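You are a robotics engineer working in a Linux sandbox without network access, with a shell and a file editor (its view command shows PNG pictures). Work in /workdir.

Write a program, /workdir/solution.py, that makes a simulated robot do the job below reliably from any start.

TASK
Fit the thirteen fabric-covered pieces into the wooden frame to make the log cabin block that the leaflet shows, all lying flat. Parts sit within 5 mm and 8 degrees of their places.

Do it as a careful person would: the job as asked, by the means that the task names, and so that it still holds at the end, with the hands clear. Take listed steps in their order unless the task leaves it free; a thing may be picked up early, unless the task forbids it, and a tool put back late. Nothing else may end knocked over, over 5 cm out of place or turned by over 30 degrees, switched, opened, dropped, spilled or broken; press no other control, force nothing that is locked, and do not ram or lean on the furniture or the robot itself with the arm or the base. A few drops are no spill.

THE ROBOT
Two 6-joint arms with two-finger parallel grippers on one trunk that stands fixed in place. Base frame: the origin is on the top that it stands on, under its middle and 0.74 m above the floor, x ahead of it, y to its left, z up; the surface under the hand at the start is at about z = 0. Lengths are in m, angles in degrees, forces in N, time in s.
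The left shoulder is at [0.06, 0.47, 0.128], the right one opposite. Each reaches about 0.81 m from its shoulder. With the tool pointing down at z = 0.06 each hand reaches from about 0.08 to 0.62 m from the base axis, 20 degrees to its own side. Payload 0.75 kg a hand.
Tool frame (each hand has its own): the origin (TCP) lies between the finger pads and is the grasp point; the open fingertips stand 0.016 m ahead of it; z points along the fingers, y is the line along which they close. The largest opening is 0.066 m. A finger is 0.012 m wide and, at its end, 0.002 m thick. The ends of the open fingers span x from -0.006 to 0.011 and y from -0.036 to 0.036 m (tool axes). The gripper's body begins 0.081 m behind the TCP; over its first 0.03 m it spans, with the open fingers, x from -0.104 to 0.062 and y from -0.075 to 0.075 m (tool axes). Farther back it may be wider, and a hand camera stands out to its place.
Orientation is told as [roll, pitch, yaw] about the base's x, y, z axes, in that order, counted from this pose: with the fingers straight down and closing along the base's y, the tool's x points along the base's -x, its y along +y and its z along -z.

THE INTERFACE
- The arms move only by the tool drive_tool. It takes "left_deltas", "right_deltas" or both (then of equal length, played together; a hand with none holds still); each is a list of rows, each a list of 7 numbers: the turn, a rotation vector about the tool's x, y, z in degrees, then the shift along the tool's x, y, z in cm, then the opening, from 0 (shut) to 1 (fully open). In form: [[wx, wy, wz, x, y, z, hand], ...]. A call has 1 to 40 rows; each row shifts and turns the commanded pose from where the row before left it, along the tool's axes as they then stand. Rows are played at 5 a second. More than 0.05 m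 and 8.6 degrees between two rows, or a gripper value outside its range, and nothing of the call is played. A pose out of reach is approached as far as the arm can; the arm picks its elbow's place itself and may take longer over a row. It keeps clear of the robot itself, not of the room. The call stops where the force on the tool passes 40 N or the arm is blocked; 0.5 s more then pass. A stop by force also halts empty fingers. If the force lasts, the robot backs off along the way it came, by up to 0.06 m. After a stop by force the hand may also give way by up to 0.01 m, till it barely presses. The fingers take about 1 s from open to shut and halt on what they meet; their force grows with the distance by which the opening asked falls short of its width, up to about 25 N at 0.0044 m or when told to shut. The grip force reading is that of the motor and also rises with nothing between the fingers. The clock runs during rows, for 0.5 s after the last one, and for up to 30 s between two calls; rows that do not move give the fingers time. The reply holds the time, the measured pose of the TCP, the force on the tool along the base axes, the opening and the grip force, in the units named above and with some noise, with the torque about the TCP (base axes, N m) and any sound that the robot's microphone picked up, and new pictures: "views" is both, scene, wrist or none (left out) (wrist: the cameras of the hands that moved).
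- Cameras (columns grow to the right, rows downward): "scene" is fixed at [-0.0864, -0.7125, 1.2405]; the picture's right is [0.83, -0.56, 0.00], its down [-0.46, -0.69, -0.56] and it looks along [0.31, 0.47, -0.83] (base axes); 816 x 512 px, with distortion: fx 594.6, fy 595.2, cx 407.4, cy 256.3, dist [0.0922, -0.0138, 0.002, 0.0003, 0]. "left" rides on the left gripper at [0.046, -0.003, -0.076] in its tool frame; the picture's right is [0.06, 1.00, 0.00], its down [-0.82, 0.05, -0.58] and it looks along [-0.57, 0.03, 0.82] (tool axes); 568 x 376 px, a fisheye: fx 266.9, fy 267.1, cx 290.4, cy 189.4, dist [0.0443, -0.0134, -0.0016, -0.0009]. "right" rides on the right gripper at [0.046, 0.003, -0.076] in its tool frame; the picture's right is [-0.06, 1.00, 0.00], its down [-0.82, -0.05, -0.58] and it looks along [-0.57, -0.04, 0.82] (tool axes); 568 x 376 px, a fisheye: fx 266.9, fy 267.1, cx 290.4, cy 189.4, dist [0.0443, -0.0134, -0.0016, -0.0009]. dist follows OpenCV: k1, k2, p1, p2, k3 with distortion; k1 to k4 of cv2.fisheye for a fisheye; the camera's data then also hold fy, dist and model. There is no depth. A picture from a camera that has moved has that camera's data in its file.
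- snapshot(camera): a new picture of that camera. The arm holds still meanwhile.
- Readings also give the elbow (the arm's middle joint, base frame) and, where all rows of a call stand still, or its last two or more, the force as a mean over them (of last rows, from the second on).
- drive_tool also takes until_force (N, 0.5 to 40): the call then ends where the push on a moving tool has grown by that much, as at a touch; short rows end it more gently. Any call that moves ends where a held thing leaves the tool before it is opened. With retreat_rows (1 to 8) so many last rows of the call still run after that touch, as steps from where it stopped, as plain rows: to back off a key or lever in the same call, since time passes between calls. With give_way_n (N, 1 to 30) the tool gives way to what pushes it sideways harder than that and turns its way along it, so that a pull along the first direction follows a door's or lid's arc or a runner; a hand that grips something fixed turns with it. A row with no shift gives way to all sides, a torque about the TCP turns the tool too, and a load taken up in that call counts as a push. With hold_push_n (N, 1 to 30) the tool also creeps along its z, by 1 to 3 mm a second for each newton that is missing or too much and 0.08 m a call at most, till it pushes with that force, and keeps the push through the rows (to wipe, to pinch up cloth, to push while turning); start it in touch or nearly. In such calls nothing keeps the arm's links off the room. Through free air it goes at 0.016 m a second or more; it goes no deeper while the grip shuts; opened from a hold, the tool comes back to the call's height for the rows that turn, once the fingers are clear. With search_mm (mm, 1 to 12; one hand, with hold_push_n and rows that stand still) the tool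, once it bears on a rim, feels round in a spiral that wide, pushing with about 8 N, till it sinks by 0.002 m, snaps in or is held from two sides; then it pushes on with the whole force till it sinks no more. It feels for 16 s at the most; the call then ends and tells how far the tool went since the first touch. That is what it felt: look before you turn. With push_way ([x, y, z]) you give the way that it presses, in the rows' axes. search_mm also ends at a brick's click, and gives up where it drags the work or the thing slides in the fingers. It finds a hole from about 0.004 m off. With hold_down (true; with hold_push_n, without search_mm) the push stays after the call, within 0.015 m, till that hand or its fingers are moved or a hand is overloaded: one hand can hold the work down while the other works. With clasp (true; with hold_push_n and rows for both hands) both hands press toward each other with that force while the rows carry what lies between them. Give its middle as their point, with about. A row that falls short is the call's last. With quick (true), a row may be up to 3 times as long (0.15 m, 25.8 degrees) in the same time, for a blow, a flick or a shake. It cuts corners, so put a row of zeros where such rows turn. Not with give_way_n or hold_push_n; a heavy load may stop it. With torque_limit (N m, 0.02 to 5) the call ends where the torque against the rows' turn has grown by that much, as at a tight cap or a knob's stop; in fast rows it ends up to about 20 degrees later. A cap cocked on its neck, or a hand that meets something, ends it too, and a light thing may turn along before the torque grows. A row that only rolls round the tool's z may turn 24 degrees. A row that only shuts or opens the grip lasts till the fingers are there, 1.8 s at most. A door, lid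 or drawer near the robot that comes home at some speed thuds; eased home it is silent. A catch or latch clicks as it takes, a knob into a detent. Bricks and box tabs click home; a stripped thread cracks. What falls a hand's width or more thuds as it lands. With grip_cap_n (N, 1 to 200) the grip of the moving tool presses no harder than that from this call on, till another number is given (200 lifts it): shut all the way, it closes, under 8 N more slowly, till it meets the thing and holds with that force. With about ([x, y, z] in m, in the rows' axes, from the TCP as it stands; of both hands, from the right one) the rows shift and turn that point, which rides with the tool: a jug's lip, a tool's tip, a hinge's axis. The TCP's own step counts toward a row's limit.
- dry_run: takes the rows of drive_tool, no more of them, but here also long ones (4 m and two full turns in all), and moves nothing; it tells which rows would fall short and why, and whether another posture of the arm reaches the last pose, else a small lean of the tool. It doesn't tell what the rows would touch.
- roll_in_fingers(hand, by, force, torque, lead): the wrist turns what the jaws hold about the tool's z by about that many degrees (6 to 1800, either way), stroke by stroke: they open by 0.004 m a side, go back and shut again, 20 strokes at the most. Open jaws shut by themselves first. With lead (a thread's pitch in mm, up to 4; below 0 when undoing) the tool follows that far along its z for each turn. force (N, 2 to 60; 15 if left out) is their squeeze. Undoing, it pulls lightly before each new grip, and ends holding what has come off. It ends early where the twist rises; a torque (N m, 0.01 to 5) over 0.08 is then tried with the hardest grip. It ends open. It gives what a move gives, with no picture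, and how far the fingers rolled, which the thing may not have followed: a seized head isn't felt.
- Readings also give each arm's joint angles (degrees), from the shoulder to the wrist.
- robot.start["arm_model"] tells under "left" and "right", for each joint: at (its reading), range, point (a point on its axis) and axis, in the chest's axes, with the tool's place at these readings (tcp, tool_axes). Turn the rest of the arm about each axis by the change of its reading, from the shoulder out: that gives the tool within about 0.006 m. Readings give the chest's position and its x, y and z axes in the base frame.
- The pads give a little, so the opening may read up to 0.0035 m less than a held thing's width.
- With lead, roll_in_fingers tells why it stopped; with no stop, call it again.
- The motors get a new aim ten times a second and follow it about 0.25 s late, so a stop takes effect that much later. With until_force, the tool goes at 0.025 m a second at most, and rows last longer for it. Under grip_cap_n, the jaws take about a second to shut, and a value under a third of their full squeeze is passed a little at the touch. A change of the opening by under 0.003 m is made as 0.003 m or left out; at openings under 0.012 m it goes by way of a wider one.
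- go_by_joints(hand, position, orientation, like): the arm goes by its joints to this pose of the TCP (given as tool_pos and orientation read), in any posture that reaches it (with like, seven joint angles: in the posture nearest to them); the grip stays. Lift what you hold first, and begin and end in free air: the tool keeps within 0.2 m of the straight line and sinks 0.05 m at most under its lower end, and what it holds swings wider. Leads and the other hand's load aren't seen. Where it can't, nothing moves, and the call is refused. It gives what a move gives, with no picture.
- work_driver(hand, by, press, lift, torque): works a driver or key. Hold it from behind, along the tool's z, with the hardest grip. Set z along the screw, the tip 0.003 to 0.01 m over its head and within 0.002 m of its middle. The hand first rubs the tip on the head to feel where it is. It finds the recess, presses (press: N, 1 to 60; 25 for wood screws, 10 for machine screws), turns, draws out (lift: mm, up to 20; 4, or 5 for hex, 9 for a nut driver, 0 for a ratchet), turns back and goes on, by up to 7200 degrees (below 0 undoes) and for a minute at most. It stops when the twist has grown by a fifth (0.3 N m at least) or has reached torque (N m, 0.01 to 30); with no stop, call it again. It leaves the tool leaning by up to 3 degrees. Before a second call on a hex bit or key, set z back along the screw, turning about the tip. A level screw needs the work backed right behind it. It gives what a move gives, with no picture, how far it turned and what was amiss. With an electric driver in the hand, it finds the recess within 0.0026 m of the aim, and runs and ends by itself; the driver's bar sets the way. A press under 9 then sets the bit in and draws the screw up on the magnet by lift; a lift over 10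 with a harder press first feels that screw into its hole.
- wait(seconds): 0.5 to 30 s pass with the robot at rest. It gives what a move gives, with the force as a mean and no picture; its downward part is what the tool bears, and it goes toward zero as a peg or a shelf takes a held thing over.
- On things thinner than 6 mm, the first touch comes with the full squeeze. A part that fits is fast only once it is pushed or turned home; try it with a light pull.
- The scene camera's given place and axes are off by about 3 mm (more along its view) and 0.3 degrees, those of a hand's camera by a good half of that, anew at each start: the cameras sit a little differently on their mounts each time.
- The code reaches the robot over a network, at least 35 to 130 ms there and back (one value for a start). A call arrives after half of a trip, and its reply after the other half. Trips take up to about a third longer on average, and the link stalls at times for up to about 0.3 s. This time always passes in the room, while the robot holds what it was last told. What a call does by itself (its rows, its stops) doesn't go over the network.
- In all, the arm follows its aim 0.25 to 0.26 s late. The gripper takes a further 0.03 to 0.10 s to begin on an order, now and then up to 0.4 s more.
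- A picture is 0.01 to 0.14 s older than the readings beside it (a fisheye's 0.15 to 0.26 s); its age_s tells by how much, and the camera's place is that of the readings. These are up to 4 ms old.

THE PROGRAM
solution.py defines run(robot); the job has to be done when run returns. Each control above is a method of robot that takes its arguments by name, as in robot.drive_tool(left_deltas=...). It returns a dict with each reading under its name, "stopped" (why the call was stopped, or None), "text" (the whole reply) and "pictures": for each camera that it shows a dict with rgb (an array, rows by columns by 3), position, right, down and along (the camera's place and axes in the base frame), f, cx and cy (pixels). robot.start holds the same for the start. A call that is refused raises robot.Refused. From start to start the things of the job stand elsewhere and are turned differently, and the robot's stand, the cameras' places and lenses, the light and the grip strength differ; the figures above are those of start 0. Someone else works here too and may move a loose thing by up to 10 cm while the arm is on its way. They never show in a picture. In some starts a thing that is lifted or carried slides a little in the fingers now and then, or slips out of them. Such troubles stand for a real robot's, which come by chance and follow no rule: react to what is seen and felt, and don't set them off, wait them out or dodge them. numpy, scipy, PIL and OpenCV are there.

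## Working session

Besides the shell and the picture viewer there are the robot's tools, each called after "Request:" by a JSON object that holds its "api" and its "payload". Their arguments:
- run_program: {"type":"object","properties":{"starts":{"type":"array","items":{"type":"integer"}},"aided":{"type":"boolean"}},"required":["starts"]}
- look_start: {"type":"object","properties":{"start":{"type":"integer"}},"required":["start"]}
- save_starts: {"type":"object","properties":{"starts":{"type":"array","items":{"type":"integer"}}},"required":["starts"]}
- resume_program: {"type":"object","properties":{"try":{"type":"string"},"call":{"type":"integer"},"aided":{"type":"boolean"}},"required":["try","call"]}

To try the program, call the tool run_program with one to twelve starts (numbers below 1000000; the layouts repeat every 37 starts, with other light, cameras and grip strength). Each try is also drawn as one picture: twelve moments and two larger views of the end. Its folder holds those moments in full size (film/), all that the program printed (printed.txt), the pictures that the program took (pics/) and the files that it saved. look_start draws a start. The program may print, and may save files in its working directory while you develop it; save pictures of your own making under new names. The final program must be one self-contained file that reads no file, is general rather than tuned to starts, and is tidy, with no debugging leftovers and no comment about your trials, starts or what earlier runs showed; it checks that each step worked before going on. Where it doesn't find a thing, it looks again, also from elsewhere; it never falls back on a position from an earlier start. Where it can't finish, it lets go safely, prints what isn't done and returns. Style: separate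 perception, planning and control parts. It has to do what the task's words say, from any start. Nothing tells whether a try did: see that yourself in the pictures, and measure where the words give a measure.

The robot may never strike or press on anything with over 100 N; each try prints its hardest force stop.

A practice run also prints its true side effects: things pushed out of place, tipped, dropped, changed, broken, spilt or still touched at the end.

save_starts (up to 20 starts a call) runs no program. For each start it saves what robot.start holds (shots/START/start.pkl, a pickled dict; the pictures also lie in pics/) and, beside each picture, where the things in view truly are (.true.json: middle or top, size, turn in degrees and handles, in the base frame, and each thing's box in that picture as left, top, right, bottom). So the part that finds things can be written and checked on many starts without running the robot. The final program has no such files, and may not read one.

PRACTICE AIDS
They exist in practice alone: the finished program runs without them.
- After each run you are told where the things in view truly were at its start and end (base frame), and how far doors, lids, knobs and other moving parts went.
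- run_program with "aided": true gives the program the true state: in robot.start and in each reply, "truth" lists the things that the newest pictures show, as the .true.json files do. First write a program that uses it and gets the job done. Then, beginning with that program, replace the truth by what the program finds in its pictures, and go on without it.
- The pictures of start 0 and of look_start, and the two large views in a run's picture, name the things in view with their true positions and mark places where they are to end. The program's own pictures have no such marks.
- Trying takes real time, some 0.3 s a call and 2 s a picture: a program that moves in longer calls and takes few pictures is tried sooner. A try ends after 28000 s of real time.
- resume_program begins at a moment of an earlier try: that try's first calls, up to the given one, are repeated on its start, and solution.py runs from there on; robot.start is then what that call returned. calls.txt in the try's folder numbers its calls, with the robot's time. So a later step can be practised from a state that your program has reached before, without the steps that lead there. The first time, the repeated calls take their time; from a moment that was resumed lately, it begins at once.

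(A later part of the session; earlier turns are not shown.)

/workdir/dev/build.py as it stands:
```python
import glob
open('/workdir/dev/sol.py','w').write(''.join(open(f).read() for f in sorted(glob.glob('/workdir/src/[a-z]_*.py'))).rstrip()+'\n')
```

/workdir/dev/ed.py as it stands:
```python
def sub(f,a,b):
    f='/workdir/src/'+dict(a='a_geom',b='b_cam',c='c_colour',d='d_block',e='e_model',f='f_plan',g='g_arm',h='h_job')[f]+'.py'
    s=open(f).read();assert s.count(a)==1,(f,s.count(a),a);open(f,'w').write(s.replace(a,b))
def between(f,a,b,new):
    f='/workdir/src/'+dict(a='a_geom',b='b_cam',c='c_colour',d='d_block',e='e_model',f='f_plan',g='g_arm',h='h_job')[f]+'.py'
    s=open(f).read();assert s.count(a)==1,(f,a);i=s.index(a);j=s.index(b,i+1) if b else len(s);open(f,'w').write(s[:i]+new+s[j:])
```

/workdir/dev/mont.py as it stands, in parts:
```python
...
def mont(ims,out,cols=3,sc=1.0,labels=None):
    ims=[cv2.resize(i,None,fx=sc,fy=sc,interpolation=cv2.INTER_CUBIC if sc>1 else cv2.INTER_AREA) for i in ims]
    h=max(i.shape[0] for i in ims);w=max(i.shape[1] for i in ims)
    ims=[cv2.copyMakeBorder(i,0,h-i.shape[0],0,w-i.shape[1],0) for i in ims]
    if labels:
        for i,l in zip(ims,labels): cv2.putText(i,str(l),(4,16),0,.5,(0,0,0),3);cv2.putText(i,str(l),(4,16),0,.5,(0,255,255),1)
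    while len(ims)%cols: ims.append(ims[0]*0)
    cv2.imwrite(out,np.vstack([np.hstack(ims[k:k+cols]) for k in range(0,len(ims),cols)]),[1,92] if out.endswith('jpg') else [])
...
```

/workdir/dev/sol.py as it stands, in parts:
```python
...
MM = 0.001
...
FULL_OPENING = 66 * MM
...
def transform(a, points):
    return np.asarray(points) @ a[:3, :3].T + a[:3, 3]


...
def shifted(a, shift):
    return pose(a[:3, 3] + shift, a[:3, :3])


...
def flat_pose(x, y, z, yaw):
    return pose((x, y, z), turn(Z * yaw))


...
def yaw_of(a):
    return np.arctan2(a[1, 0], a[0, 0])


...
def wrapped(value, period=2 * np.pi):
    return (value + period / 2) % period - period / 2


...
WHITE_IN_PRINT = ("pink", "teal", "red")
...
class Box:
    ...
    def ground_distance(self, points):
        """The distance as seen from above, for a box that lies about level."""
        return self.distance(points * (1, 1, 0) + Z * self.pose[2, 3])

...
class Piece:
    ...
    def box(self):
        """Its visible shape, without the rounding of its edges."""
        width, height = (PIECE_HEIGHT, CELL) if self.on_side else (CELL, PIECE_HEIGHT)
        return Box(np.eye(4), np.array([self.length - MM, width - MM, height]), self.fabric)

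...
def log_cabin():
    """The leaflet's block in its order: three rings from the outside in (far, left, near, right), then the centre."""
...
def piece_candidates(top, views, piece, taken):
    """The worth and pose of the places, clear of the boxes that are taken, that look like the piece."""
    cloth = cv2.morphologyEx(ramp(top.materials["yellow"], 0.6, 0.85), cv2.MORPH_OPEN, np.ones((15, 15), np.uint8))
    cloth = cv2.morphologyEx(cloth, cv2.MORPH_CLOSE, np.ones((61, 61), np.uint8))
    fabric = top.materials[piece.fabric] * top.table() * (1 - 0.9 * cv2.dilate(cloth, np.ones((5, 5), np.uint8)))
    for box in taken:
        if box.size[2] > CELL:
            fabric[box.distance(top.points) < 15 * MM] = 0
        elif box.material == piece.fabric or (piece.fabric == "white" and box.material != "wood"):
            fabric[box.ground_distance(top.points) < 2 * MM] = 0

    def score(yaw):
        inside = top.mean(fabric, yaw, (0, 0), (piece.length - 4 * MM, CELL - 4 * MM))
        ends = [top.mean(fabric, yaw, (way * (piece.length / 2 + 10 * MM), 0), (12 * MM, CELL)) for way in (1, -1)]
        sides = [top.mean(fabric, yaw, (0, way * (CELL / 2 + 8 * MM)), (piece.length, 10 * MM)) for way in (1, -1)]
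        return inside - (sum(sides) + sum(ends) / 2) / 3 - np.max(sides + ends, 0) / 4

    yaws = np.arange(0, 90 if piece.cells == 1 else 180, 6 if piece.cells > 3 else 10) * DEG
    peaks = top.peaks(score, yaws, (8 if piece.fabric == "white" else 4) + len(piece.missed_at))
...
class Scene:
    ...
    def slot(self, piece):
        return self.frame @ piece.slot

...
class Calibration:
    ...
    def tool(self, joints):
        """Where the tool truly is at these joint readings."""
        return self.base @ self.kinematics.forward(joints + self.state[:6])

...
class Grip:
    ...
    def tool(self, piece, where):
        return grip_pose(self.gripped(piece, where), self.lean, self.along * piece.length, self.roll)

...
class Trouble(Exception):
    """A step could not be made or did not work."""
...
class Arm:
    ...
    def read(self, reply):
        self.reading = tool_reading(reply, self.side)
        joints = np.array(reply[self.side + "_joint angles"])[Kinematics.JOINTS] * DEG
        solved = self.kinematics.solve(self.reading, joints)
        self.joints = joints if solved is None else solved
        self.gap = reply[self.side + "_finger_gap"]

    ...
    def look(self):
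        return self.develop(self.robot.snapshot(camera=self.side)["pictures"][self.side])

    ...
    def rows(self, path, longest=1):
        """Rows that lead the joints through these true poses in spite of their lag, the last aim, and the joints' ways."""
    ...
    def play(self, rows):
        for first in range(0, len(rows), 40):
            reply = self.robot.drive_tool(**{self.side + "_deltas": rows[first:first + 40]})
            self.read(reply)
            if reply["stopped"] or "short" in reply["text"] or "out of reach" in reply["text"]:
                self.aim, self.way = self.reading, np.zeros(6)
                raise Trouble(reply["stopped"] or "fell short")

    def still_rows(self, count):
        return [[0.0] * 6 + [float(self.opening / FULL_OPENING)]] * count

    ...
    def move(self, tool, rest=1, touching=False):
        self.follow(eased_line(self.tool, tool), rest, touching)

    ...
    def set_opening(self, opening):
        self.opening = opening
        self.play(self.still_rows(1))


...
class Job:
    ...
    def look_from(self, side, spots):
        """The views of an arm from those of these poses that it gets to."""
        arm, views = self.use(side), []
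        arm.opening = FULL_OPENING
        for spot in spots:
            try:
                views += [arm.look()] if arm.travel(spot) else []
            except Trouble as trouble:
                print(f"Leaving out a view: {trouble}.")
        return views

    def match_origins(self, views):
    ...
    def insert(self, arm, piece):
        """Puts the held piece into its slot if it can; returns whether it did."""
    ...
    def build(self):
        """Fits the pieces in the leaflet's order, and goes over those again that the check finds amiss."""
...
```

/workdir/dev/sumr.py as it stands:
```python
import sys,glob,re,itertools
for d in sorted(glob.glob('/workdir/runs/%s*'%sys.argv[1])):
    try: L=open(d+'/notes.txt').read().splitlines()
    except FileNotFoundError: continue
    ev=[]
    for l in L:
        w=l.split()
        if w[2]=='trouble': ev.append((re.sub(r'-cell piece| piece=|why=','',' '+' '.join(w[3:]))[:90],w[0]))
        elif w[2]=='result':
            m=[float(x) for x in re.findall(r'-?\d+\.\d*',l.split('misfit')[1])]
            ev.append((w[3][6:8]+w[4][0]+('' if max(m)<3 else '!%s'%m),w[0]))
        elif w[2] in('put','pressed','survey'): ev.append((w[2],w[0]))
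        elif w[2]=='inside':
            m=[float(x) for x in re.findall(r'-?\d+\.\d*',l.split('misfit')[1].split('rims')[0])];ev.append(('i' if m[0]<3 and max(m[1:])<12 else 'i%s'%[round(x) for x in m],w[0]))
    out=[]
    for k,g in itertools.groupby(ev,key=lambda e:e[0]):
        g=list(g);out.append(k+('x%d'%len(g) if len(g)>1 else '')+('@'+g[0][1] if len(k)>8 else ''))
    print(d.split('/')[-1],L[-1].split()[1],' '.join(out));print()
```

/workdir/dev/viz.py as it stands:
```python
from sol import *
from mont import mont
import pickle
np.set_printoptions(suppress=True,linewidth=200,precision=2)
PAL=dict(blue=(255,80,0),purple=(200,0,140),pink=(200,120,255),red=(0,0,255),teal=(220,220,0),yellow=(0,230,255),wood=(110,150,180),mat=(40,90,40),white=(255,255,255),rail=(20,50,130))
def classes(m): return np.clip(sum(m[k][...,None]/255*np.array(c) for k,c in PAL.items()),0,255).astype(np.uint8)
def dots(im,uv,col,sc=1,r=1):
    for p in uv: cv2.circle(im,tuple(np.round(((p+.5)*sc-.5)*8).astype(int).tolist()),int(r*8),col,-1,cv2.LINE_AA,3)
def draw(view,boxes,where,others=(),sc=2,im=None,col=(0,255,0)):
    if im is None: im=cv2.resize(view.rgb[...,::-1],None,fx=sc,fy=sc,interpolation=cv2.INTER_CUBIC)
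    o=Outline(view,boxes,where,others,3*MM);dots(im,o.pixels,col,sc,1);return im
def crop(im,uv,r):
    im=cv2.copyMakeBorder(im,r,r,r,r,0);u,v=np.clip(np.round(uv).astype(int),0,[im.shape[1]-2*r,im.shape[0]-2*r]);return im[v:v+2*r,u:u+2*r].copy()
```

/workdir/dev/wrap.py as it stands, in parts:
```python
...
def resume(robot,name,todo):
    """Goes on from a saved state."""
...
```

```bash
cd /workdir/dev; cat > e79.py <<'E'
from ed import *
sub('g','''        self.opening = opening
        self.play(self.still_rows(1))''','''        self.opening = min(opening, FULL_OPENING)
        self.play(self.still_rows(1))''')
sub('g','''            reply = self.robot.drive_tool(**{self.side + "_deltas": rows[first:first + 40]})
            self.read(reply)
            if reply["stopped"] or "short" in reply["text"] or "out of reach" in reply["text"]:
                self.aim, self.way = self.reading, np.zeros(6)
                raise Trouble(reply["stopped"] or "fell short")
''','''            reply = self.robot.drive_tool(**{self.side + "_deltas": rows[first:first + 40]})
            self.read(reply)
            if reply["stopped"] or "short" in reply["text"] or "out of reach" in reply["text"]:
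                self.aim, self.way = self.reading, np.zeros(6)
                raise Trouble(reply["stopped"] or "the arm fell short")
''')
sub('h','''            except Trouble as trouble:
                print(f"Leaving out a view: {trouble}.")
        return views
''','''            except Trouble as trouble:
                print(f"Leaving out a view: {trouble}.")
        return views or [arm.look()]
''')
sub('d','''        elif box.material == piece.fabric or (piece.fabric == "white" and box.material != "wood"):
            fabric[box.ground_distance(top.points) < 2 * MM] = 0
''','''        elif box.material == piece.fabric:
            fabric[box.ground_distance(top.points) < 2 * MM] = 0
        elif piece.fabric == "white" and box.material in WHITE_IN_PRINT:
            printed = cv2.dilate(top.materials[box.material], np.ones((5, 5), np.uint8)) > 0.4
            fabric[printed & (box.ground_distance(top.points) < 2 * MM)] = 0
''')
sub('d','''    cloth = cv2.morphologyEx(ramp''','''    cloth = cv2.morphologyEx(ramp''')
E
python3 e79.py; python3 build.py; ls ../runs/028_start2013 | head -60 | tr '\n' ' '; grep -n "plan white\|plan red\|result" ../runs/028_start2013/notes.txt | tail -8; head -5 ../runs/028_start2013/calls.txt
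```

```text
calls.txt film film.png log.pkl n043_piece.jpg n045_near.jpg n049_held.jpg n065_piece.jpg n068_near.jpg n072_held.jpg n075_frame.jpg n075_held.jpg n077_frame.jpg n077_held.jpg n089_frame.jpg n089_held.jpg n096_frame.jpg n096_home.jpg n101_piece.jpg n106_near.jpg n110_held.jpg n113_frame.jpg n113_held.jpg n115_frame.jpg n115_held.jpg n128_frame.jpg n128_held.jpg n135_frame.jpg n135_home.jpg n143_piece.jpg n148_near.jpg n153_held.jpg n156_frame.jpg n156_held.jpg n158_frame.jpg n158_held.jpg n173_frame.jpg n173_held.jpg n180_frame.jpg n180_home.jpg n187_piece.jpg n189_near.jpg n198_piece.jpg n200_near.jpg n204_held.jpg n218_frame.jpg n218_piece.jpg n222_near.jpg n227_held.jpg n230_frame.jpg n230_held.jpg n232_frame.jpg n232_held.jpg n240_frame.jpg n240_held.jpg n247_frame.jpg n247_home.jpg n252_piece.jpg n255_near.jpg n259_held.jpg 255:434 t613 result piece=teal 3-cell piece misfit=[ 0.6  0.2 -0.8]
276:475 t673 result piece=teal 2-cell piece misfit=[ 1.4  0.3 -0. ]
277:480 t688 plan white 2-cell piece left direct 1 lean -8 along 0.00 twist 0 roll 0
297:512 t727 result piece=white 2-cell piece misfit=[1.4 2.1 0.8]
298:516 t743 plan white 1-cell piece right direct 1 lean -8 along 0.00 twist 0 roll 0
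318:550 t782 result piece=white 1-cell piece misfit=[ 0.8 -1.  -1. ]
319:552 t786 plan red 1-cell piece right direct 1 lean 8 along 0.00 twist 0 roll 0
339:583 t826 result piece=red 1-cell piece misfit=[ 2.  -1.7 -1.7]
1 0.3 s dry_run
2 5.1 s drive_tool
3 5.2 s dry_run
4 6.5 s drive_tool
5 6.6 s snapshot
```

```bash
cd /workdir; ls runs/028_start2013/state4*; cp dev/sol.py v/sol_029.py; cat >> dev/wrap.py <<'E'
def drop_over(plan):
    """Practice only: lets go of pieces over given spots (frame axes). plan: {(fabric,cells):[(x,y),...]}"""
    ti=sol.Job.try_insertion
    def f(self,arm,piece,quarters):
        todo=plan.get((piece.fabric,piece.cells))
        if todo:
            x,y=todo.pop(0);now=arm.tool@arm.held;goal=transform(self.scene.frame,(x,y,0))
            arm.move(shifted(arm.tool,(goal-now[:3,3])*(1,1,0)))
            rows=arm.still_rows(3);rows=[r[:6]+[.5] for r in rows];arm.play(rows);arm.play(arm.still_rows(1));arm.aim,arm.way=arm.reading,np.zeros(6)
            raise sol.Trouble('injected slip')
        return ti(self,arm,piece,quarters)
    sol.Job.try_insertion=f
E
cat > solution.py <<'E'
import sys; sys.path.insert(0,'/workdir/dev'); import wrap
def run(robot):
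    wrap.drop_over({('white',2):[(-0.07,0.0),(0.04,0.03)],('white',1):[(-0.02,-0.07),(0.03,0.02)],('red',1):[(-0.05,-0.03)]})
    wrap.resume(robot,'/workdir/runs/028_start2013/state475.pkl',lambda job:job.build())
E
```

```text
runs/028_start2013/state434.pkl
runs/028_start2013/state475.pkl
```

Request:
{"api": "resume_program", "payload": {"try": "028_start2013", "call": 475, "aided": true}}

```text
start 2013: the program ran to its end; ended at 1314 s after 420 calls; force stops 0; side effects: none; picture: runs/029_start2013/film.png
truly, at the start (base frame, m): block frame middle [0.33, -0.04, 0.01], turned -90.0 degrees; fabric square middle [0.467, -0.111, 0.01], turned -13.0 degrees; fabric square middle [0.509, -0.337, 0.01], turned 109.0 degrees; short fabric log middle [0.449, 0.353, 0.016], turned -143.0 degrees; short fabric log middle [0.345, -0.249, 0.016], turned -179.0 degrees; short fabric log middle [0.17, 0.111, 0.01], turned 114.0 degrees; short fabric log middle [0.429, -0.273, 0.016], turned -99.0 degrees; long fabric log middle [0.222, -0.335, 0.015], turned 27.0 degrees; long fabric log middle [0.212, -0.266, 0.014], turned -169.0 degrees; long fabric log middle [0.375, -0.36, 0.016], turned -89.0 degrees; long fabric log middle [0.078, 0.211, 0.01], turned 121.0 degrees; long fabric log middle [0.118, -0.13, 0.01], turned -80.0 degrees; long fabric log middle [0.425, 0.21, 0.016], turned 117.0 degrees; long fabric log middle [0.284, 0.264, 0.016], turned -105.0 degrees; small design board middle [0.349, 0.25, 0.003], turned -99.0 degrees; large design board middle [0.346, -0.305, 0.003], turned -89.0 degrees
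truly, at the end (base frame, m): block frame middle [0.33, -0.04, 0.01], turned -91.0 degrees; fabric square middle [0.329, -0.041, 0.02], turned -180.0 degrees; fabric square middle [0.329, -0.066, 0.02], turned -1.0 degrees; short fabric log middle [0.303, -0.052, 0.02], turned 89.0 degrees; short fabric log middle [0.318, -0.014, 0.02], turned -1.0 degrees; short fabric log middle [0.356, -0.041, 0.02], turned -91.0 degrees; short fabric log middle [0.329, -0.091, 0.02], turned -1.0 degrees; long fabric log middle [0.279, -0.053, 0.02], turned 89.0 degrees; long fabric log middle [0.319, 0.011, 0.02], turned -1.0 degrees; long fabric log middle [0.381, -0.04, 0.02], turned -91.0 degrees; long fabric log middle [0.329, -0.116, 0.02], turned -1.0 degrees; long fabric log middle [0.254, -0.052, 0.02], turned -91.0 degrees; long fabric log middle [0.318, 0.035, 0.02], turned -1.0 degrees; long fabric log middle [0.405, -0.041, 0.02], turned 89.0 degrees; large design board middle [0.346, -0.305, 0.003], turned -89.0 degrees; small design board middle [0.349, 0.25, 0.003], turned -99.0 degrees
```

```bash
cd /workdir; python3 dev/sumr.py 029; cat runs/029_start2013/said.txt; grep -E "candidate white|survey|trouble|plan" runs/029_start2013/notes.txt | cut -c1-150 | head -70
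```

```text
029_start2013 t1301 white 2 injected slip@22 survey white 2 injected slip@79 survey i wh2 white 1 injected slip@173 survey white 1 injected slip@232 survey i wh1 red 1 injected slip@324 survey i re1

Trying again with the white 2-cell piece: injected slip.
Trying again with the white 2-cell piece: injected slip.
Trying again with the white 1-cell piece: injected slip.
Trying again with the white 1-cell piece: injected slip.
Trying again with the red 1-cell piece: injected slip.
loose
5 t688 plan white 2-cell piece left direct 1 lean -8 along 0.00 twist 0 roll 0
22 t711 trouble piece=white 2-cell piece why=injected slip
60 t760 candidate white 2-cell piece [ 487. -331.   15.] h0.63 q0.56 c0.79
60 t760 candidate white 2-cell piece [253. -31.  39.] h0.56 q0.77 c0.94
60 t760 candidate white 1-cell piece [ 501. -329.   11.] h0.88 q0.97 c0.94
60 t760 candidate white 1-cell piece [252. -43.  40.] h0.65 q0.70 c0.02
60 t760 survey missing []
62 t774 plan white 2-cell piece right direct 1 lean 0 along 0.00 twist 0 roll 0
79 t794 trouble piece=white 2-cell piece why=injected slip
119 t849 candidate white 2-cell piece [357.  -9.  41.] h0.62 q0.79 c0.95
119 t849 candidate white 2-cell piece [ 487. -331.   14.] h0.62 q0.53 c0.78
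119 t849 candidate white 1-cell piece [ 501. -329.   10.] h0.88 q0.95 c0.93
119 t849 candidate white 1-cell piece [357. -22.  40.] h0.60 q0.63 c0.08
119 t849 survey missing []
121 t865 plan white 2-cell piece right direct 1 lean -8 along 0.00 twist 0 roll 0
158 t907 plan white 1-cell piece right direct 1 lean -8 along 0.00 twist 0 roll 0
173 t927 trouble piece=white 1-cell piece why=injected slip
214 t985 candidate white 1-cell piece [ 307. -100.   41.] h0.63 q0.83 c0.99
214 t985 survey missing []
216 t998 plan white 1-cell piece right direct 1 lean 0 along 0.00 twist 0 roll 0
232 t1021 trouble piece=white 1-cell piece why=injected slip
273 t1079 candidate white 1-cell piece [355. -11.  41.] h0.53 q0.80 c0.98
273 t1079 candidate white 1-cell piece [ 544. -246.   12.] h0.25 q0.82 c0.73
273 t1079 survey missing []
275 t1092 plan white 1-cell piece right direct 1 lean -8 along 0.00 twist 0 roll 0
308 t1133 plan red 1-cell piece right direct 1 lean 8 along 0.00 twist 0 roll 0
324 t1157 trouble piece=red 1-cell piece why=injected slip
364 t1212 survey missing []
366 t1225 plan red 1-cell piece right direct 1 lean 0 along 0.00 twist 0 roll 0
```

```bash
cd /workdir; cat dev/final.py; python3 dev/build.py; python3 dev/final.py; wc solution.py; grep -n "note(\|open(\|import\|#" solution.py | grep -v "^.*# ---" ; awk 'length>140' solution.py | wc -l; awk 'length>120' solution.py | wc -l; python3 -m pyflakes solution.py 2>&1 | head
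```

```text
"""Builds the self-contained solution.py from dev/sol.py and lists unused names."""
import re,ast,sys,collections
s=open('/workdir/dev/sol.py').read()
s=s.replace('def note(*args, **kw):\n    pass\n\n\n','')
s=''.join(l for l in s.splitlines(True) if not re.match(r'\s*note\(.*\)\s*$',l))
assert not re.search(r'\bnote\(',s)
out=sys.argv[1] if len(sys.argv)>1 else '/workdir/solution.py'
open(out,'w').write(s)
t=ast.parse(s);loads=collections.Counter()
for n in ast.walk(t):
    if isinstance(n,ast.Name) and isinstance(n.ctx,ast.Load): loads[n.id]+=1
    if isinstance(n,ast.Attribute) and isinstance(n.ctx,ast.Load): loads[n.attr]+=1
for n in ast.walk(t):
    if isinstance(n,(ast.FunctionDef,ast.ClassDef)) and not loads[n.name] and not n.name.startswith('__') and n.name!='run': print('unused def',n.name)
    if isinstance(n,ast.Attribute) and isinstance(n.ctx,ast.Store) and not loads[n.attr]: print('unused attr',n.attr,n.lineno)
    if isinstance(n,ast.FunctionDef):
        l={m.id for m in ast.walk(n) if isinstance(m,ast.Name) and isinstance(m.ctx,ast.Load)}
        for m in ast.walk(n):
            if isinstance(m,ast.Name) and isinstance(m.ctx,ast.Store) and m.id not in l and m.id!='_': print('unused local',n.name,m.id,m.lineno)
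            if isinstance(m,ast.arg) and m.arg not in l and m.arg!='self': print('unused arg',n.name,m.arg)
for n in t.body:
    if isinstance(n,ast.Assign):
        for m in ast.walk(n):
            if isinstance(m,ast.Name) and isinstance(m.ctx,ast.Store) and not loads[m.id]: print('unused global',m.id)
print(len(s.splitlines()),'lines; longest',max(map(len,s.splitlines())))
2010 lines; longest 150
  2010  12340 100425 solution.py
6:import copy
7:import heapq
8:import itertools
9:from dataclasses import dataclass, replace
11:import cv2
12:import numpy as np
13:from scipy.spatial import cKDTree
14:from scipy.spatial.transform import Rotation
35:# Geometry
112:# Perception: cameras and the mat's grid
267:# Perception: materials and outlines
270:# Hue and its tolerance in degrees, and the least saturation, in log chroma about white.
462:# Perception: the fabrics' prints
525:# Perception: the frame, the leaflet and the pieces
947:# Arm model: kinematics, and the difference between readings and truth
1077:# Planning
1097:# The hand in the tool's axes: as points, and as the balls (x, y, z, radius) that the robot keeps clear of its own arm.
1456:# For two rounds of looking: the left tool's x, y and z, and its pitch and yaw in degrees. The right arm mirrors them.
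1477:# Control: one arm
1660:# Control: the job
1663:# The fingers read less than the first opening on a piece that is on its side, and more than the second on one askew.
3
63
python3.13: No module named pyflakes
```

```bash
cd /workdir; cp solution.py v/final_030.py; cp dev/sol.py v/sol_030.py; cat > dev/judge.py <<'E'
"""judge.py: reads 'truly, at the end' lines on stdin and measures every piece against its slot."""
import sys,re,numpy as np
sys.path.insert(0,'/workdir/dev');import sol
for line in sys.stdin:
    T=[(n.strip(),np.array(eval(p)),float(a)) for n,p,a in re.findall(r'([a-z ]+) middle (\[[^\]]*\]), turned (-?[\d.]+)',line)]
    fr=[t for t in T if 'frame' in t[0]]
    if not fr: continue
    F=sol.flat_pose(*fr[0][1][:2],0,sol.wrapped(fr[0][2],90)*sol.DEG);P=[t for t in T if 'fabric' in t[0]];w=[]
    for p in sol.log_cabin():
        s=F@p.slot;t=min(P,key=lambda t:np.linalg.norm(t[1]-s[:3,3]))
        w.append((np.linalg.norm(t[1]-s[:3,3])*1000,abs(sol.wrapped(t[2]-sol.yaw_of(s)/sol.DEG,90 if p.cells==1 else 180)),abs(t[1][2]-.02)*1000))
    print(line[:12],len(P),'worst mm, deg, dz',np.max(w,0).round(1))
E
```

```text
(no output)
```

Request:
{"api": "run_program", "payload": {"starts": [3001,3008,3015,3022,3029,3036]}}

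```text
start 3001: the program ran to its end; ended at 960 s after 631 calls; force stops 0; side effects: none; picture: runs/030_start3001/film.png
truly, at the start (base frame, m): block frame middle [0.322, -0.032, 0.01], turned -93.0 degrees; fabric square middle [0.166, 0.088, 0.01], turned -41.0 degrees; fabric square middle [0.423, -0.318, 0.016], turned 97.0 degrees; short fabric log middle [0.483, 0.248, 0.01], turned -43.0 degrees; short fabric log middle [0.321, -0.407, 0.016], turned -91.0 degrees; short fabric log middle [0.34, 0.155, 0.016], turned -90.0 degrees; short fabric log middle [0.435, -0.202, 0.016], turned -14.0 degrees; long fabric log middle [0.131, -0.221, 0.01], turned -1.0 degrees; long fabric log middle [0.224, -0.279, 0.015], turned 168.0 degrees; long fabric log middle [0.378, -0.37, 0.016], turned -91.0 degrees; long fabric log middle [0.418, 0.33, 0.016], turned -2.0 degrees; long fabric log middle [0.317, -0.243, 0.016], turned -85.0 degrees; long fabric log middle [0.396, 0.193, 0.016], turned -90.0 degrees; long fabric log middle [0.221, 0.351, 0.01], turned 75.0 degrees; small design board middle [0.34, 0.235, 0.003], turned -90.0 degrees; large design board middle [0.35, -0.315, 0.003], turned -91.0 degrees
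truly, at the end (base frame, m): block frame middle [0.322, -0.031, 0.01], turned -94.0 degrees; fabric square middle [0.323, -0.031, 0.02], turned 176.0 degrees; fabric square middle [0.32, -0.057, 0.02], turned -94.0 degrees; short fabric log middle [0.295, -0.04, 0.02], turned -95.0 degrees; short fabric log middle [0.31, -0.004, 0.02], turned -4.0 degrees; short fabric log middle [0.348, -0.032, 0.02], turned -94.0 degrees; short fabric log middle [0.317, -0.081, 0.02], turned -4.0 degrees; long fabric log middle [0.27, -0.04, 0.02], turned -94.0 degrees; long fabric log middle [0.313, 0.021, 0.02], turned 176.0 degrees; long fabric log middle [0.373, -0.035, 0.02], turned -94.0 degrees; long fabric log middle [0.316, -0.106, 0.02], turned -4.0 degrees; long fabric log middle [0.246, -0.038, 0.02], turned -94.0 degrees; long fabric log middle [0.315, 0.045, 0.02], turned 176.0 degrees; long fabric log middle [0.397, -0.037, 0.02], turned -94.0 degrees; large design board middle [0.35, -0.316, 0.003], turned -91.0 degrees; small design board middle [0.34, 0.235, 0.003], turned -90.0 degrees
Trying again with the teal 3-cell piece: it is not where it was expected.

start 3008: the program ran to its end; ended at 981 s after 629 calls; force stops 0; side effects: none; picture: runs/030_start3008/film.png
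truly, at the start (base frame, m): block frame middle [0.347, 0.017, 0.01], turned -87.0 degrees; fabric square middle [0.332, 0.476, 0.01], turned 61.0 degrees; fabric square middle [0.405, -0.125, 0.013], turned 104.0 degrees; short fabric log middle [0.484, 0.328, 0.01], turned -15.0 degrees; short fabric log middle [0.324, -0.356, 0.016], turned -90.0 degrees; short fabric log middle [0.167, 0.147, 0.01], turned 36.0 degrees; short fabric log middle [0.148, -0.079, 0.01], turned 156.0 degrees; long fabric log middle [0.198, -0.382, 0.013], turned -33.0 degrees; long fabric log middle [0.241, -0.184, 0.016], turned 140.0 degrees; long fabric log middle [0.416, -0.223, 0.016], turned 119.0 degrees; long fabric log middle [0.48, 0.435, 0.01], turned 73.0 degrees; long fabric log middle [0.324, -0.222, 0.016], turned -90.0 degrees; long fabric log middle [0.405, 0.224, 0.016], turned 93.0 degrees; long fabric log middle [0.188, 0.243, 0.013], turned -170.0 degrees; small design board middle [0.336, 0.288, 0.003], turned -89.0 degrees; large design board middle [0.352, -0.264, 0.003], turned -90.0 degrees
truly, at the end (base frame, m): block frame middle [0.346, 0.012, 0.01], turned -87.0 degrees; fabric square middle [0.347, 0.012, 0.02], turned -178.0 degrees; fabric square middle [0.346, -0.014, 0.02], turned -177.0 degrees; short fabric log middle [0.32, -0.002, 0.02], turned -87.0 degrees; short fabric log middle [0.332, 0.038, 0.02], turned 3.0 degrees; short fabric log middle [0.372, 0.014, 0.02], turned 93.0 degrees; short fabric log middle [0.348, -0.038, 0.02], turned 3.0 degrees; long fabric log middle [0.296, -0.003, 0.02], turned -87.0 degrees; long fabric log middle [0.331, 0.063, 0.02], turned -177.0 degrees; long fabric log middle [0.397, 0.015, 0.02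], turned -87.0 degrees; long fabric log middle [0.349, -0.063, 0.02], turned -177.0 degrees; long fabric log middle [0.271, -0.004, 0.02], turned -87.0 degrees; long fabric log middle [0.33, 0.087, 0.02], turned 3.0 degrees; long fabric log middle [0.421, 0.016, 0.02], turned -87.0 degrees; small design board middle [0.336, 0.288, 0.003], turned -89.0 degrees; large design board middle [0.352, -0.264, 0.003], turned -90.0 degrees

start 3015: the program ran to its end; ended at 901 s after 627 calls; force stops 0; side effects: none; picture: runs/030_start3015/film.png
truly, at the start (base frame, m): block frame middle [0.356, -0.041, 0.01], turned -85.0 degrees; fabric square middle [0.101, -0.135, 0.01], turned -56.0 degrees; fabric square middle [0.428, -0.321, 0.016], turned 5.0 degrees; short fabric log middle [0.258, 0.189, 0.016], turned 155.0 degrees; short fabric log middle [0.479, -0.255, 0.01], turned -96.0 degrees; short fabric log middle [0.369, 0.131, 0.016], turned 168.0 degrees; short fabric log middle [0.374, -0.241, 0.016], turned -91.0 degrees; long fabric log middle [0.218, -0.277, 0.015], turned -179.0 degrees; long fabric log middle [0.169, -0.21, 0.01], turned -10.0 degrees; long fabric log middle [0.37, -0.376, 0.016], turned -91.0 degrees; long fabric log middle [0.299, 0.258, 0.016], turned 19.0 degrees; long fabric log middle [0.317, -0.278, 0.016], turned -91.0 degrees; long fabric log middle [0.48, 0.201, 0.013], turned -174.0 degrees; long fabric log middle [0.26, 0.452, 0.01], turned 34.0 degrees; small design board middle [0.333, 0.227, 0.003], turned -91.0 degrees; large design board middle [0.344, -0.32, 0.003], turned -91.0 degrees
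truly, at the end (base frame, m): block frame middle [0.357, -0.04, 0.01], turned -85.0 degrees; fabric square middle [0.356, -0.041, 0.02], turned -173.0 degrees; fabric square middle [0.359, -0.066, 0.02], turned -175.0 degrees; short fabric log middle [0.331, -0.054, 0.02], turned 95.0 degrees; short fabric log middle [0.341, -0.015, 0.02], turned 5.0 degrees; short fabric log middle [0.383, -0.039, 0.02], turned 95.0 degrees; short fabric log middle [0.36, -0.091, 0.02], turned 5.0 degrees; long fabric log middle [0.307, -0.057, 0.02], turned -85.0 degrees; long fabric log middle [0.34, 0.01, 0.02], turned -175.0 degrees; long fabric log middle [0.407, -0.036, 0.02], turned -85.0 degrees; long fabric log middle [0.363, -0.115, 0.02], turned -175.0 degrees; long fabric log middle [0.282, -0.059, 0.02], turned -85.0 degrees; long fabric log middle [0.339, 0.034, 0.02], turned -175.0 degrees; long fabric log middle [0.432, -0.033, 0.02], turned -85.0 degrees; large design board middle [0.34, -0.321, 0.003], turned -91.0 degrees; yellow t-shirt middle [0.521, -0.622, -0.001], its own corners (two of the hem, then the upper outer ends) [[0.289, -0.459, 0.002], [0.289, -0.792, 0.002], [0.633, -0.804, -0.087], [0.636, -0.373, 0.003]], the middle of its top edge [0.724, -0.625, 0.002], 100% lying open
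Trying again with the red 1-cell piece: it needs another grip.

start 3022: the program ran to its end; ended at 1058 s after 683 calls; force stops 0; side effects: none; picture: runs/030_start3022/film.png
truly, at the start (base frame, m): block frame middle [0.298, 0.116, 0.01], turned -90.0 degrees; fabric square middle [0.398, 0.257, 0.01], turned 106.0 degrees; fabric square middle [0.271, -0.021, 0.013], turned -119.0 degrees; short fabric log middle [0.189, 0.645, 0.01], turned -150.0 degrees; short fabric log middle [0.245, -0.143, 0.016], turned 167.0 degrees; short fabric log middle [0.328, 0.308, 0.016], turned 163.0 degrees; short fabric log middle [0.345, -0.05, 0.016], turned 83.0 degrees; long fabric log middle [0.163, -0.261, 0.015], turned 30.0 degrees; long fabric log middle [0.065, -0.129, 0.01], turned -66.0 degrees; long fabric log middle [0.311, -0.22, 0.016], turned -92.0 degrees; long fabric log middle [0.463, 0.478, 0.01], turned 77.0 degrees; long fabric log middle [0.434, -0.133, 0.014], turned 178.0 degrees; long fabric log middle [0.188, 0.398, 0.01], turned 90.0 degrees; long fabric log middle [0.234, 0.415, 0.016], turned -90.0 degrees; yellow t-shirt middle [0.471, -0.472, -0.001], its own corners (two of the hem, then the upper outer ends) [[0.24, -0.308, 0.002], [0.24, -0.642, 0.002], [0.584, -0.654, -0.087], [0.586, -0.223, 0.003]], the middle of its top edge [0.674, -0.475, 0.002], 100% lying open; small design board middle [0.29, 0.385, 0.003], turned -90.0 degrees
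truly, at the end (base frame, m): block frame middle [0.3, 0.117, 0.01], turned -91.0 degrees; fabric square middle [0.302, 0.117, 0.02], turned -1.0 degrees; fabric square middle [0.301, 0.091, 0.02], turned -1.0 degrees; short fabric log middle [0.274, 0.104, 0.02], turned 89.0 degrees; short fabric log middle [0.287, 0.143, 0.02], turned 0.0 degrees; short fabric log middle [0.327, 0.115, 0.02], turned 89.0 degrees; short fabric log middle [0.3, 0.066, 0.02], turned 179.0 degrees; long fabric log middle [0.25, 0.106, 0.02], turned 89.0 degrees; long fabric log middle [0.288, 0.168, 0.02], turned -1.0 degrees; long fabric log middle [0.351, 0.115, 0.02], turned -91.0 degrees; long fabric log middle [0.3, 0.041, 0.02], turned 179.0 degrees; long fabric log middle [0.225, 0.105, 0.02], turned -91.0 degrees; long fabric log middle [0.288, 0.192, 0.02], turned 179.0 degrees; long fabric log middle [0.376, 0.116, 0.02], turned 89.0 degrees; small design board middle [0.29, 0.385, 0.003], turned -90.0 degrees; yellow t-shirt middle [0.471, -0.472, -0.001], its own corners (two of the hem, then the upper outer ends) [[0.24, -0.308, 0.002], [0.24, -0.642, 0.002], [0.584, -0.654, -0.087], [0.586, -0.223, 0.003]], the middle of its top edge [0.674, -0.475, 0.002], 100% lying open

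start 3029: the program ran to its end; ended at 1235 s after 794 calls; force stops 0; side effects: none; picture: runs/030_start3029/film.png
truly, at the start (base frame, m): block frame middle [0.328, -0.053, 0.01], turned -89.0 degrees; fabric square middle [0.393, 0.266, 0.016], turned -160.0 degrees; fabric square middle [0.465, 0.025, 0.01], turned -92.0 degrees; short fabric log middle [0.464, 0.154, 0.01], turned 106.0 degrees; short fabric log middle [0.339, -0.406, 0.016], turned -88.0 degrees; short fabric log middle [0.465, 0.41, 0.01], turned 15.0 degrees; short fabric log middle [0.143, -0.115, 0.01], turned -120.0 degrees; long fabric log middle [0.251, -0.473, 0.014], turned 63.0 degrees; long fabric log middle [0.177, -0.26, 0.01], turned 89.0 degrees; long fabric log middle [0.483, -0.324, 0.015], turned 16.0 degrees; long fabric log middle [0.502, 0.275, 0.01], turned -88.0 degrees; long fabric log middle [0.334, -0.271, 0.016], turned -88.0 degrees; long fabric log middle [0.186, 0.187, 0.01], turned -99.0 degrees; long fabric log middle [0.087, 0.186, 0.01], turned 118.0 degrees; large design board middle [0.364, -0.313, 0.003], turned -88.0 degrees; small design board middle [0.34, 0.235, 0.003], turned -90.0 degrees
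truly, at the end (base frame, m): block frame middle [0.329, -0.053, 0.01], turned -90.0 degrees; fabric square middle [0.329, -0.054, 0.02], turned 0.0 degrees; fabric square middle [0.33, -0.079, 0.02], turned -180.0 degrees; short fabric log middle [0.305, -0.067, 0.02], turned 90.0 degrees; short fabric log middle [0.315, -0.028, 0.02], turned 1.0 degrees; short fabric log middle [0.355, -0.054, 0.02], turned -90.0 degrees; short fabric log middle [0.33, -0.104, 0.02], turned 0.0 degrees; long fabric log middle [0.279, -0.066, 0.02], turned 90.0 degrees; long fabric log middle [0.317, -0.002, 0.02], turned 180.0 degrees; long fabric log middle [0.38, -0.053, 0.02], turned 90.0 degrees; long fabric log middle [0.33, -0.129, 0.02], turned 0.0 degrees; long fabric log middle [0.254, -0.066, 0.02], turned -90.0 degrees; long fabric log middle [0.316, 0.022, 0.02], turned 180.0 degrees; long fabric log middle [0.404, -0.053, 0.02], turned -90.0 degrees; large design board middle [0.364, -0.313, 0.003], turned -88.0 degrees; yellow t-shirt middle [0.521, -0.622, -0.001], its own corners (two of the hem, then the upper outer ends) [[0.289, -0.459, 0.002], [0.289, -0.792, 0.002], [0.633, -0.804, -0.087], [0.636, -0.373, 0.003]], the middle of its top edge [0.724, -0.625, 0.002], 100% lying open
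Trying again with the yellow 3-cell piece: it is not where it was expected.

start 3036: the program ran to its end; ended at 921 s after 625 calls; force stops 0; side effects: none; picture: runs/030_start3036/film.png
truly, at the start (base frame, m): block frame middle [0.298, -0.002, 0.01], turned -92.0 degrees; fabric square middle [0.413, 0.296, 0.01], turned -19.0 degrees; fabric square middle [0.307, 0.153, 0.013], turned -96.0 degrees; short fabric log middle [0.218, 0.401, 0.016], turned -22.0 degrees; short fabric log middle [0.262, -0.357, 0.016], turned -90.0 degrees; short fabric log middle [0.204, 0.316, 0.016], turned -71.0 degrees; short fabric log middle [0.318, -0.185, 0.016], turned -90.0 degrees; long fabric log middle [0.008, -0.287, 0.01], turned -88.0 degrees; long fabric log middle [0.172, -0.216, 0.015], turned 116.0 degrees; long fabric log middle [0.426, -0.222, 0.01], turned 94.0 degrees; long fabric log middle [0.157, 0.167, 0.01], turned 95.0 degrees; long fabric log middle [0.262, -0.223, 0.016], turned -90.0 degrees; long fabric log middle [0.281, 0.241, 0.016], turned -8.0 degrees; long fabric log middle [0.467, 0.435, 0.01], turned -118.0 degrees; small design board middle [0.283, 0.294, 0.003], turned -88.0 degrees; large design board middle [0.29, -0.265, 0.003], turned -90.0 degrees
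truly, at the end (base frame, m): block frame middle [0.298, -0.003, 0.01], turned -92.0 degrees; fabric square middle [0.298, -0.003, 0.02], turned -2.0 degrees; fabric square middle [0.297, -0.029, 0.02], turned 178.0 degrees; short fabric log middle [0.272, -0.015, 0.02], turned -92.0 degrees; short fabric log middle [0.287, 0.024, 0.02], turned -2.0 degrees; short fabric log middle [0.325, -0.003, 0.02], turned -92.0 degrees; short fabric log middle [0.297, -0.053, 0.02], turned -2.0 degrees; long fabric log middle [0.247, -0.013, 0.02], turned -92.0 degrees; long fabric log middle [0.289, 0.049, 0.02], turned -2.0 degrees; long fabric log middle [0.349, -0.004, 0.02], turned 88.0 degrees; long fabric log middle [0.296, -0.078, 0.02], turned 178.0 degrees; long fabric log middle [0.223, -0.012, 0.02], turned -92.0 degrees; long fabric log middle [0.289, 0.073, 0.02], turned -2.0 degrees; long fabric log middle [0.374, -0.006, 0.02], turned 88.0 degrees; small design board middle [0.283, 0.295, 0.003], turned -88.0 degrees; yellow t-shirt middle [0.471, -0.572, -0.001], its own corners (two of the hem, then the upper outer ends) [[0.239, -0.409, 0.002], [0.239, -0.742, 0.002], [0.583, -0.754, -0.087], [0.586, -0.323, 0.003]], the middle of its top edge [0.674, -0.575, 0.002], 100% lying open
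Trying again with the yellow 4-cell piece: it sits askew in the fingers.
```

```bash
cd /workdir; ls runs/030_start3001 runs/030_start3001/film | head -30; cat runs/030_start3029/printed.txt | cut -c1-300; python3 -c "
import cv2;print(cv2.imread('runs/030_start3001/film.png').shape)"
```

```text
runs/030_start3001:
calls.txt
film
film.png
pics
printed.txt
solution.py

runs/030_start3001/film:
00_0s.png
01_31s.png
02_98s.png
03_126s.png
04_181s.png
05_229s.png
06_319s.png
07_398s.png
08_550s.png
09_683s.png
10_891s.png
11_960s.png
Trying again with the yellow 3-cell piece: it is not where it was expected.
(1000, 1280, 3)
```

View /workdir/runs/030_start3029/film.png

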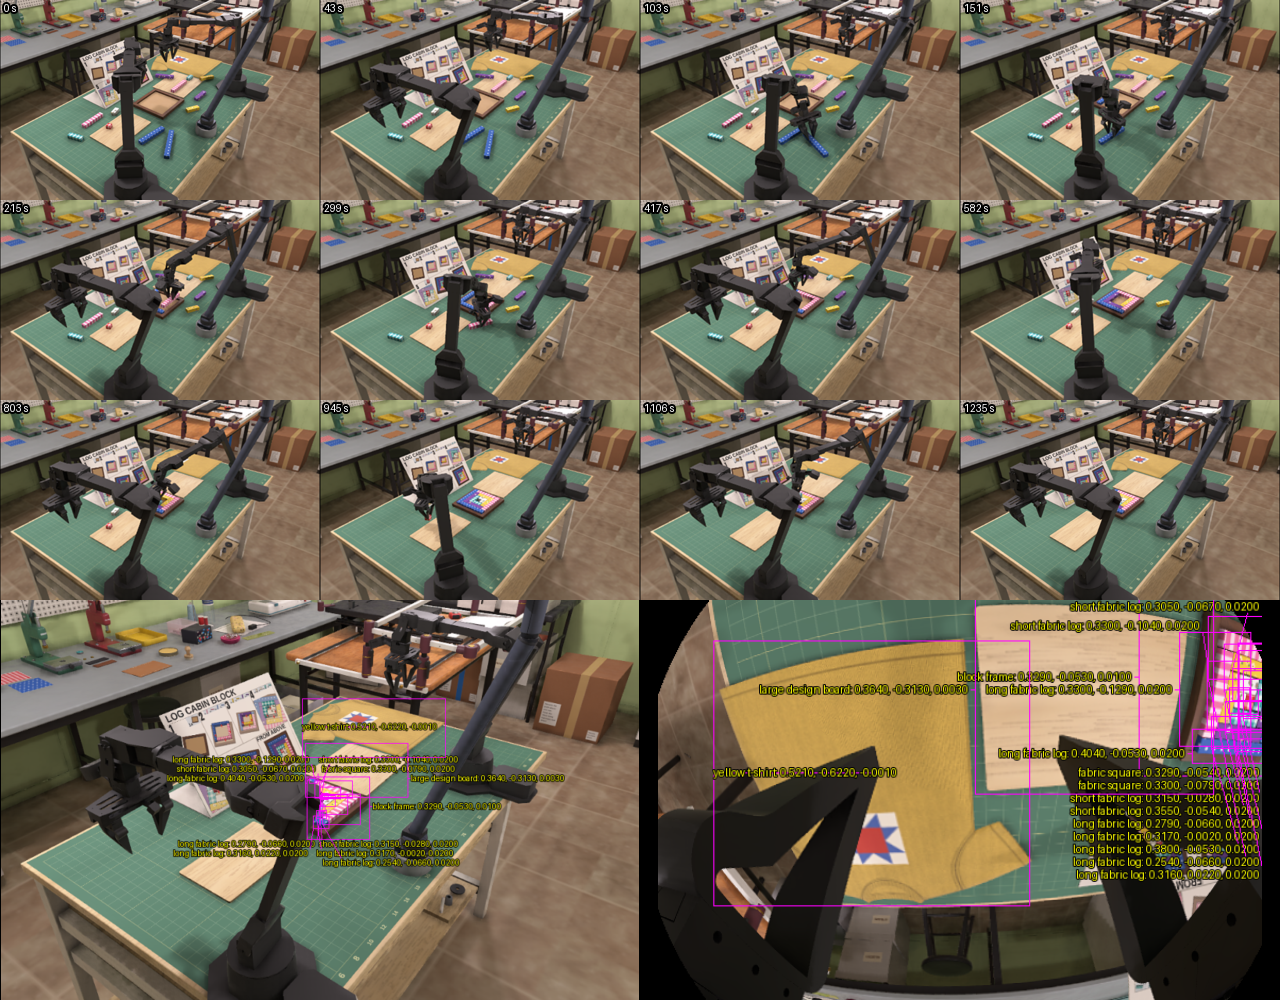

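```bash
cd /workdir; cat > dev/judge.py <<'E'
"""Reads lines 'start: x y yaw; x y z yaw; ...' (frame first, mm) and measures every piece against its slot."""
import sys,numpy as np
sys.path.insert(0,'/workdir/dev');import sol
for line in sys.stdin:
    name,rest=line.split(':');T=[np.array(t.split(),float) for t in rest.split(';')]
    F=sol.flat_pose(*T[0][:2]/1000,0,sol.wrapped(T[0][2],90)*sol.DEG);w=[]
    for p,t in zip(sol.log_cabin()[::-1],T[1:]):
        s=F@p.slot;w.append((np.linalg.norm(t[:3]-s[:3,3]*1000),abs(sol.wrapped(t[3]-sol.yaw_of(s)/sol.DEG,90 if p.cells==1 else 180))))
    print(name,len(w),'worst mm, deg',np.max(w,0).round(1))
E
python3 dev/judge.py <<'E'
3001: 322 -31 -94; 323 -31 20 176; 320 -57 20 -94; 295 -40 20 -95; 310 -4 20 -4; 348 -32 20 -94; 317 -81 20 -4; 270 -40 20 -94; 313 21 20 176; 373 -35 20 -94; 316 -106 20 -4; 246 -38 20 -94; 315 45 20 176; 397 -37 20 -94
3008: 346 12 -87; 347 12 20 -178; 346 -14 20 -177; 320 -2 20 -87; 332 38 20 3; 372 14 20 93; 348 -38 20 3; 296 -3 20 -87; 331 63 20 -177; 397 15 20 -87; 349 -63 20 -177; 271 -4 20 -87; 330 87 20 3; 421 16 20 -87
3015: 357 -40 -85; 356 -41 20 -173; 359 -66 20 -175; 331 -54 20 95; 341 -15 20 5; 383 -39 20 95; 360 -91 20 5; 307 -57 20 -85; 340 10 20 -175; 407 -36 20 -85; 363 -115 20 -175; 282 -59 20 -85; 339 34 20 -175; 432 -33 20 -85
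3022: 300 117 -91; 302 117 20 -1; 301 91 20 -1; 274 104 20 89; 287 143 20 0; 327 115 20 89; 300 66 20 179; 250 106 20 89; 288 168 20 -1; 351 115 20 -91; 300 41 20 179; 225 105 20 -91; 288 192 20 179; 376 116 20 89
3029: 329 -53 -90; 329 -54 20 0; 330 -79 20 -180; 305 -67 20 90; 315 -28 20 1; 355 -54 20 -90; 330 -104 20 0; 279 -66 20 90; 317 -2 20 180; 380 -53 20 90; 330 -129 20 0; 254 -66 20 -90; 316 22 20 180; 404 -53 20 -90
3036: 298 -3 -92; 298 -3 20 -2; 297 -29 20 178; 272 -15 20 -92; 287 24 20 -2; 325 -3 20 -92; 297 -53 20 -2; 247 -13 20 -92; 289 49 20 -2; 349 -4 20 88; 296 -78 20 178; 223 -12 20 -92; 289 73 20 -2; 374 -6 20 88
E
rm -f v/a.jpg; ls runs/030_start3001/pics | tail -4; python3 - <<'E'
import glob,cv2,sys
sys.path.insert(0,'dev');from mont import mont
R=sorted(glob.glob('runs/030_*'));ims=[cv2.imread(sorted(glob.glob(r+'/pics/*.png'))[-1]) for r in R]
mont(ims,'v/a.jpg',3,1,[r[-9:] for r in R])
E
```

```text
3001 13 worst mm, deg [2.1 1. ]
3008 13 worst mm, deg [1.7 1. ]
3015 13 worst mm, deg [2.3 2. ]
3022 13 worst mm, deg [2.5 1. ]
3029 13 worst mm, deg [1.8 1. ]
3036 13 worst mm, deg [2.4 0. ]
676_right.json
676_right.png
679_right.json
679_right.png
```

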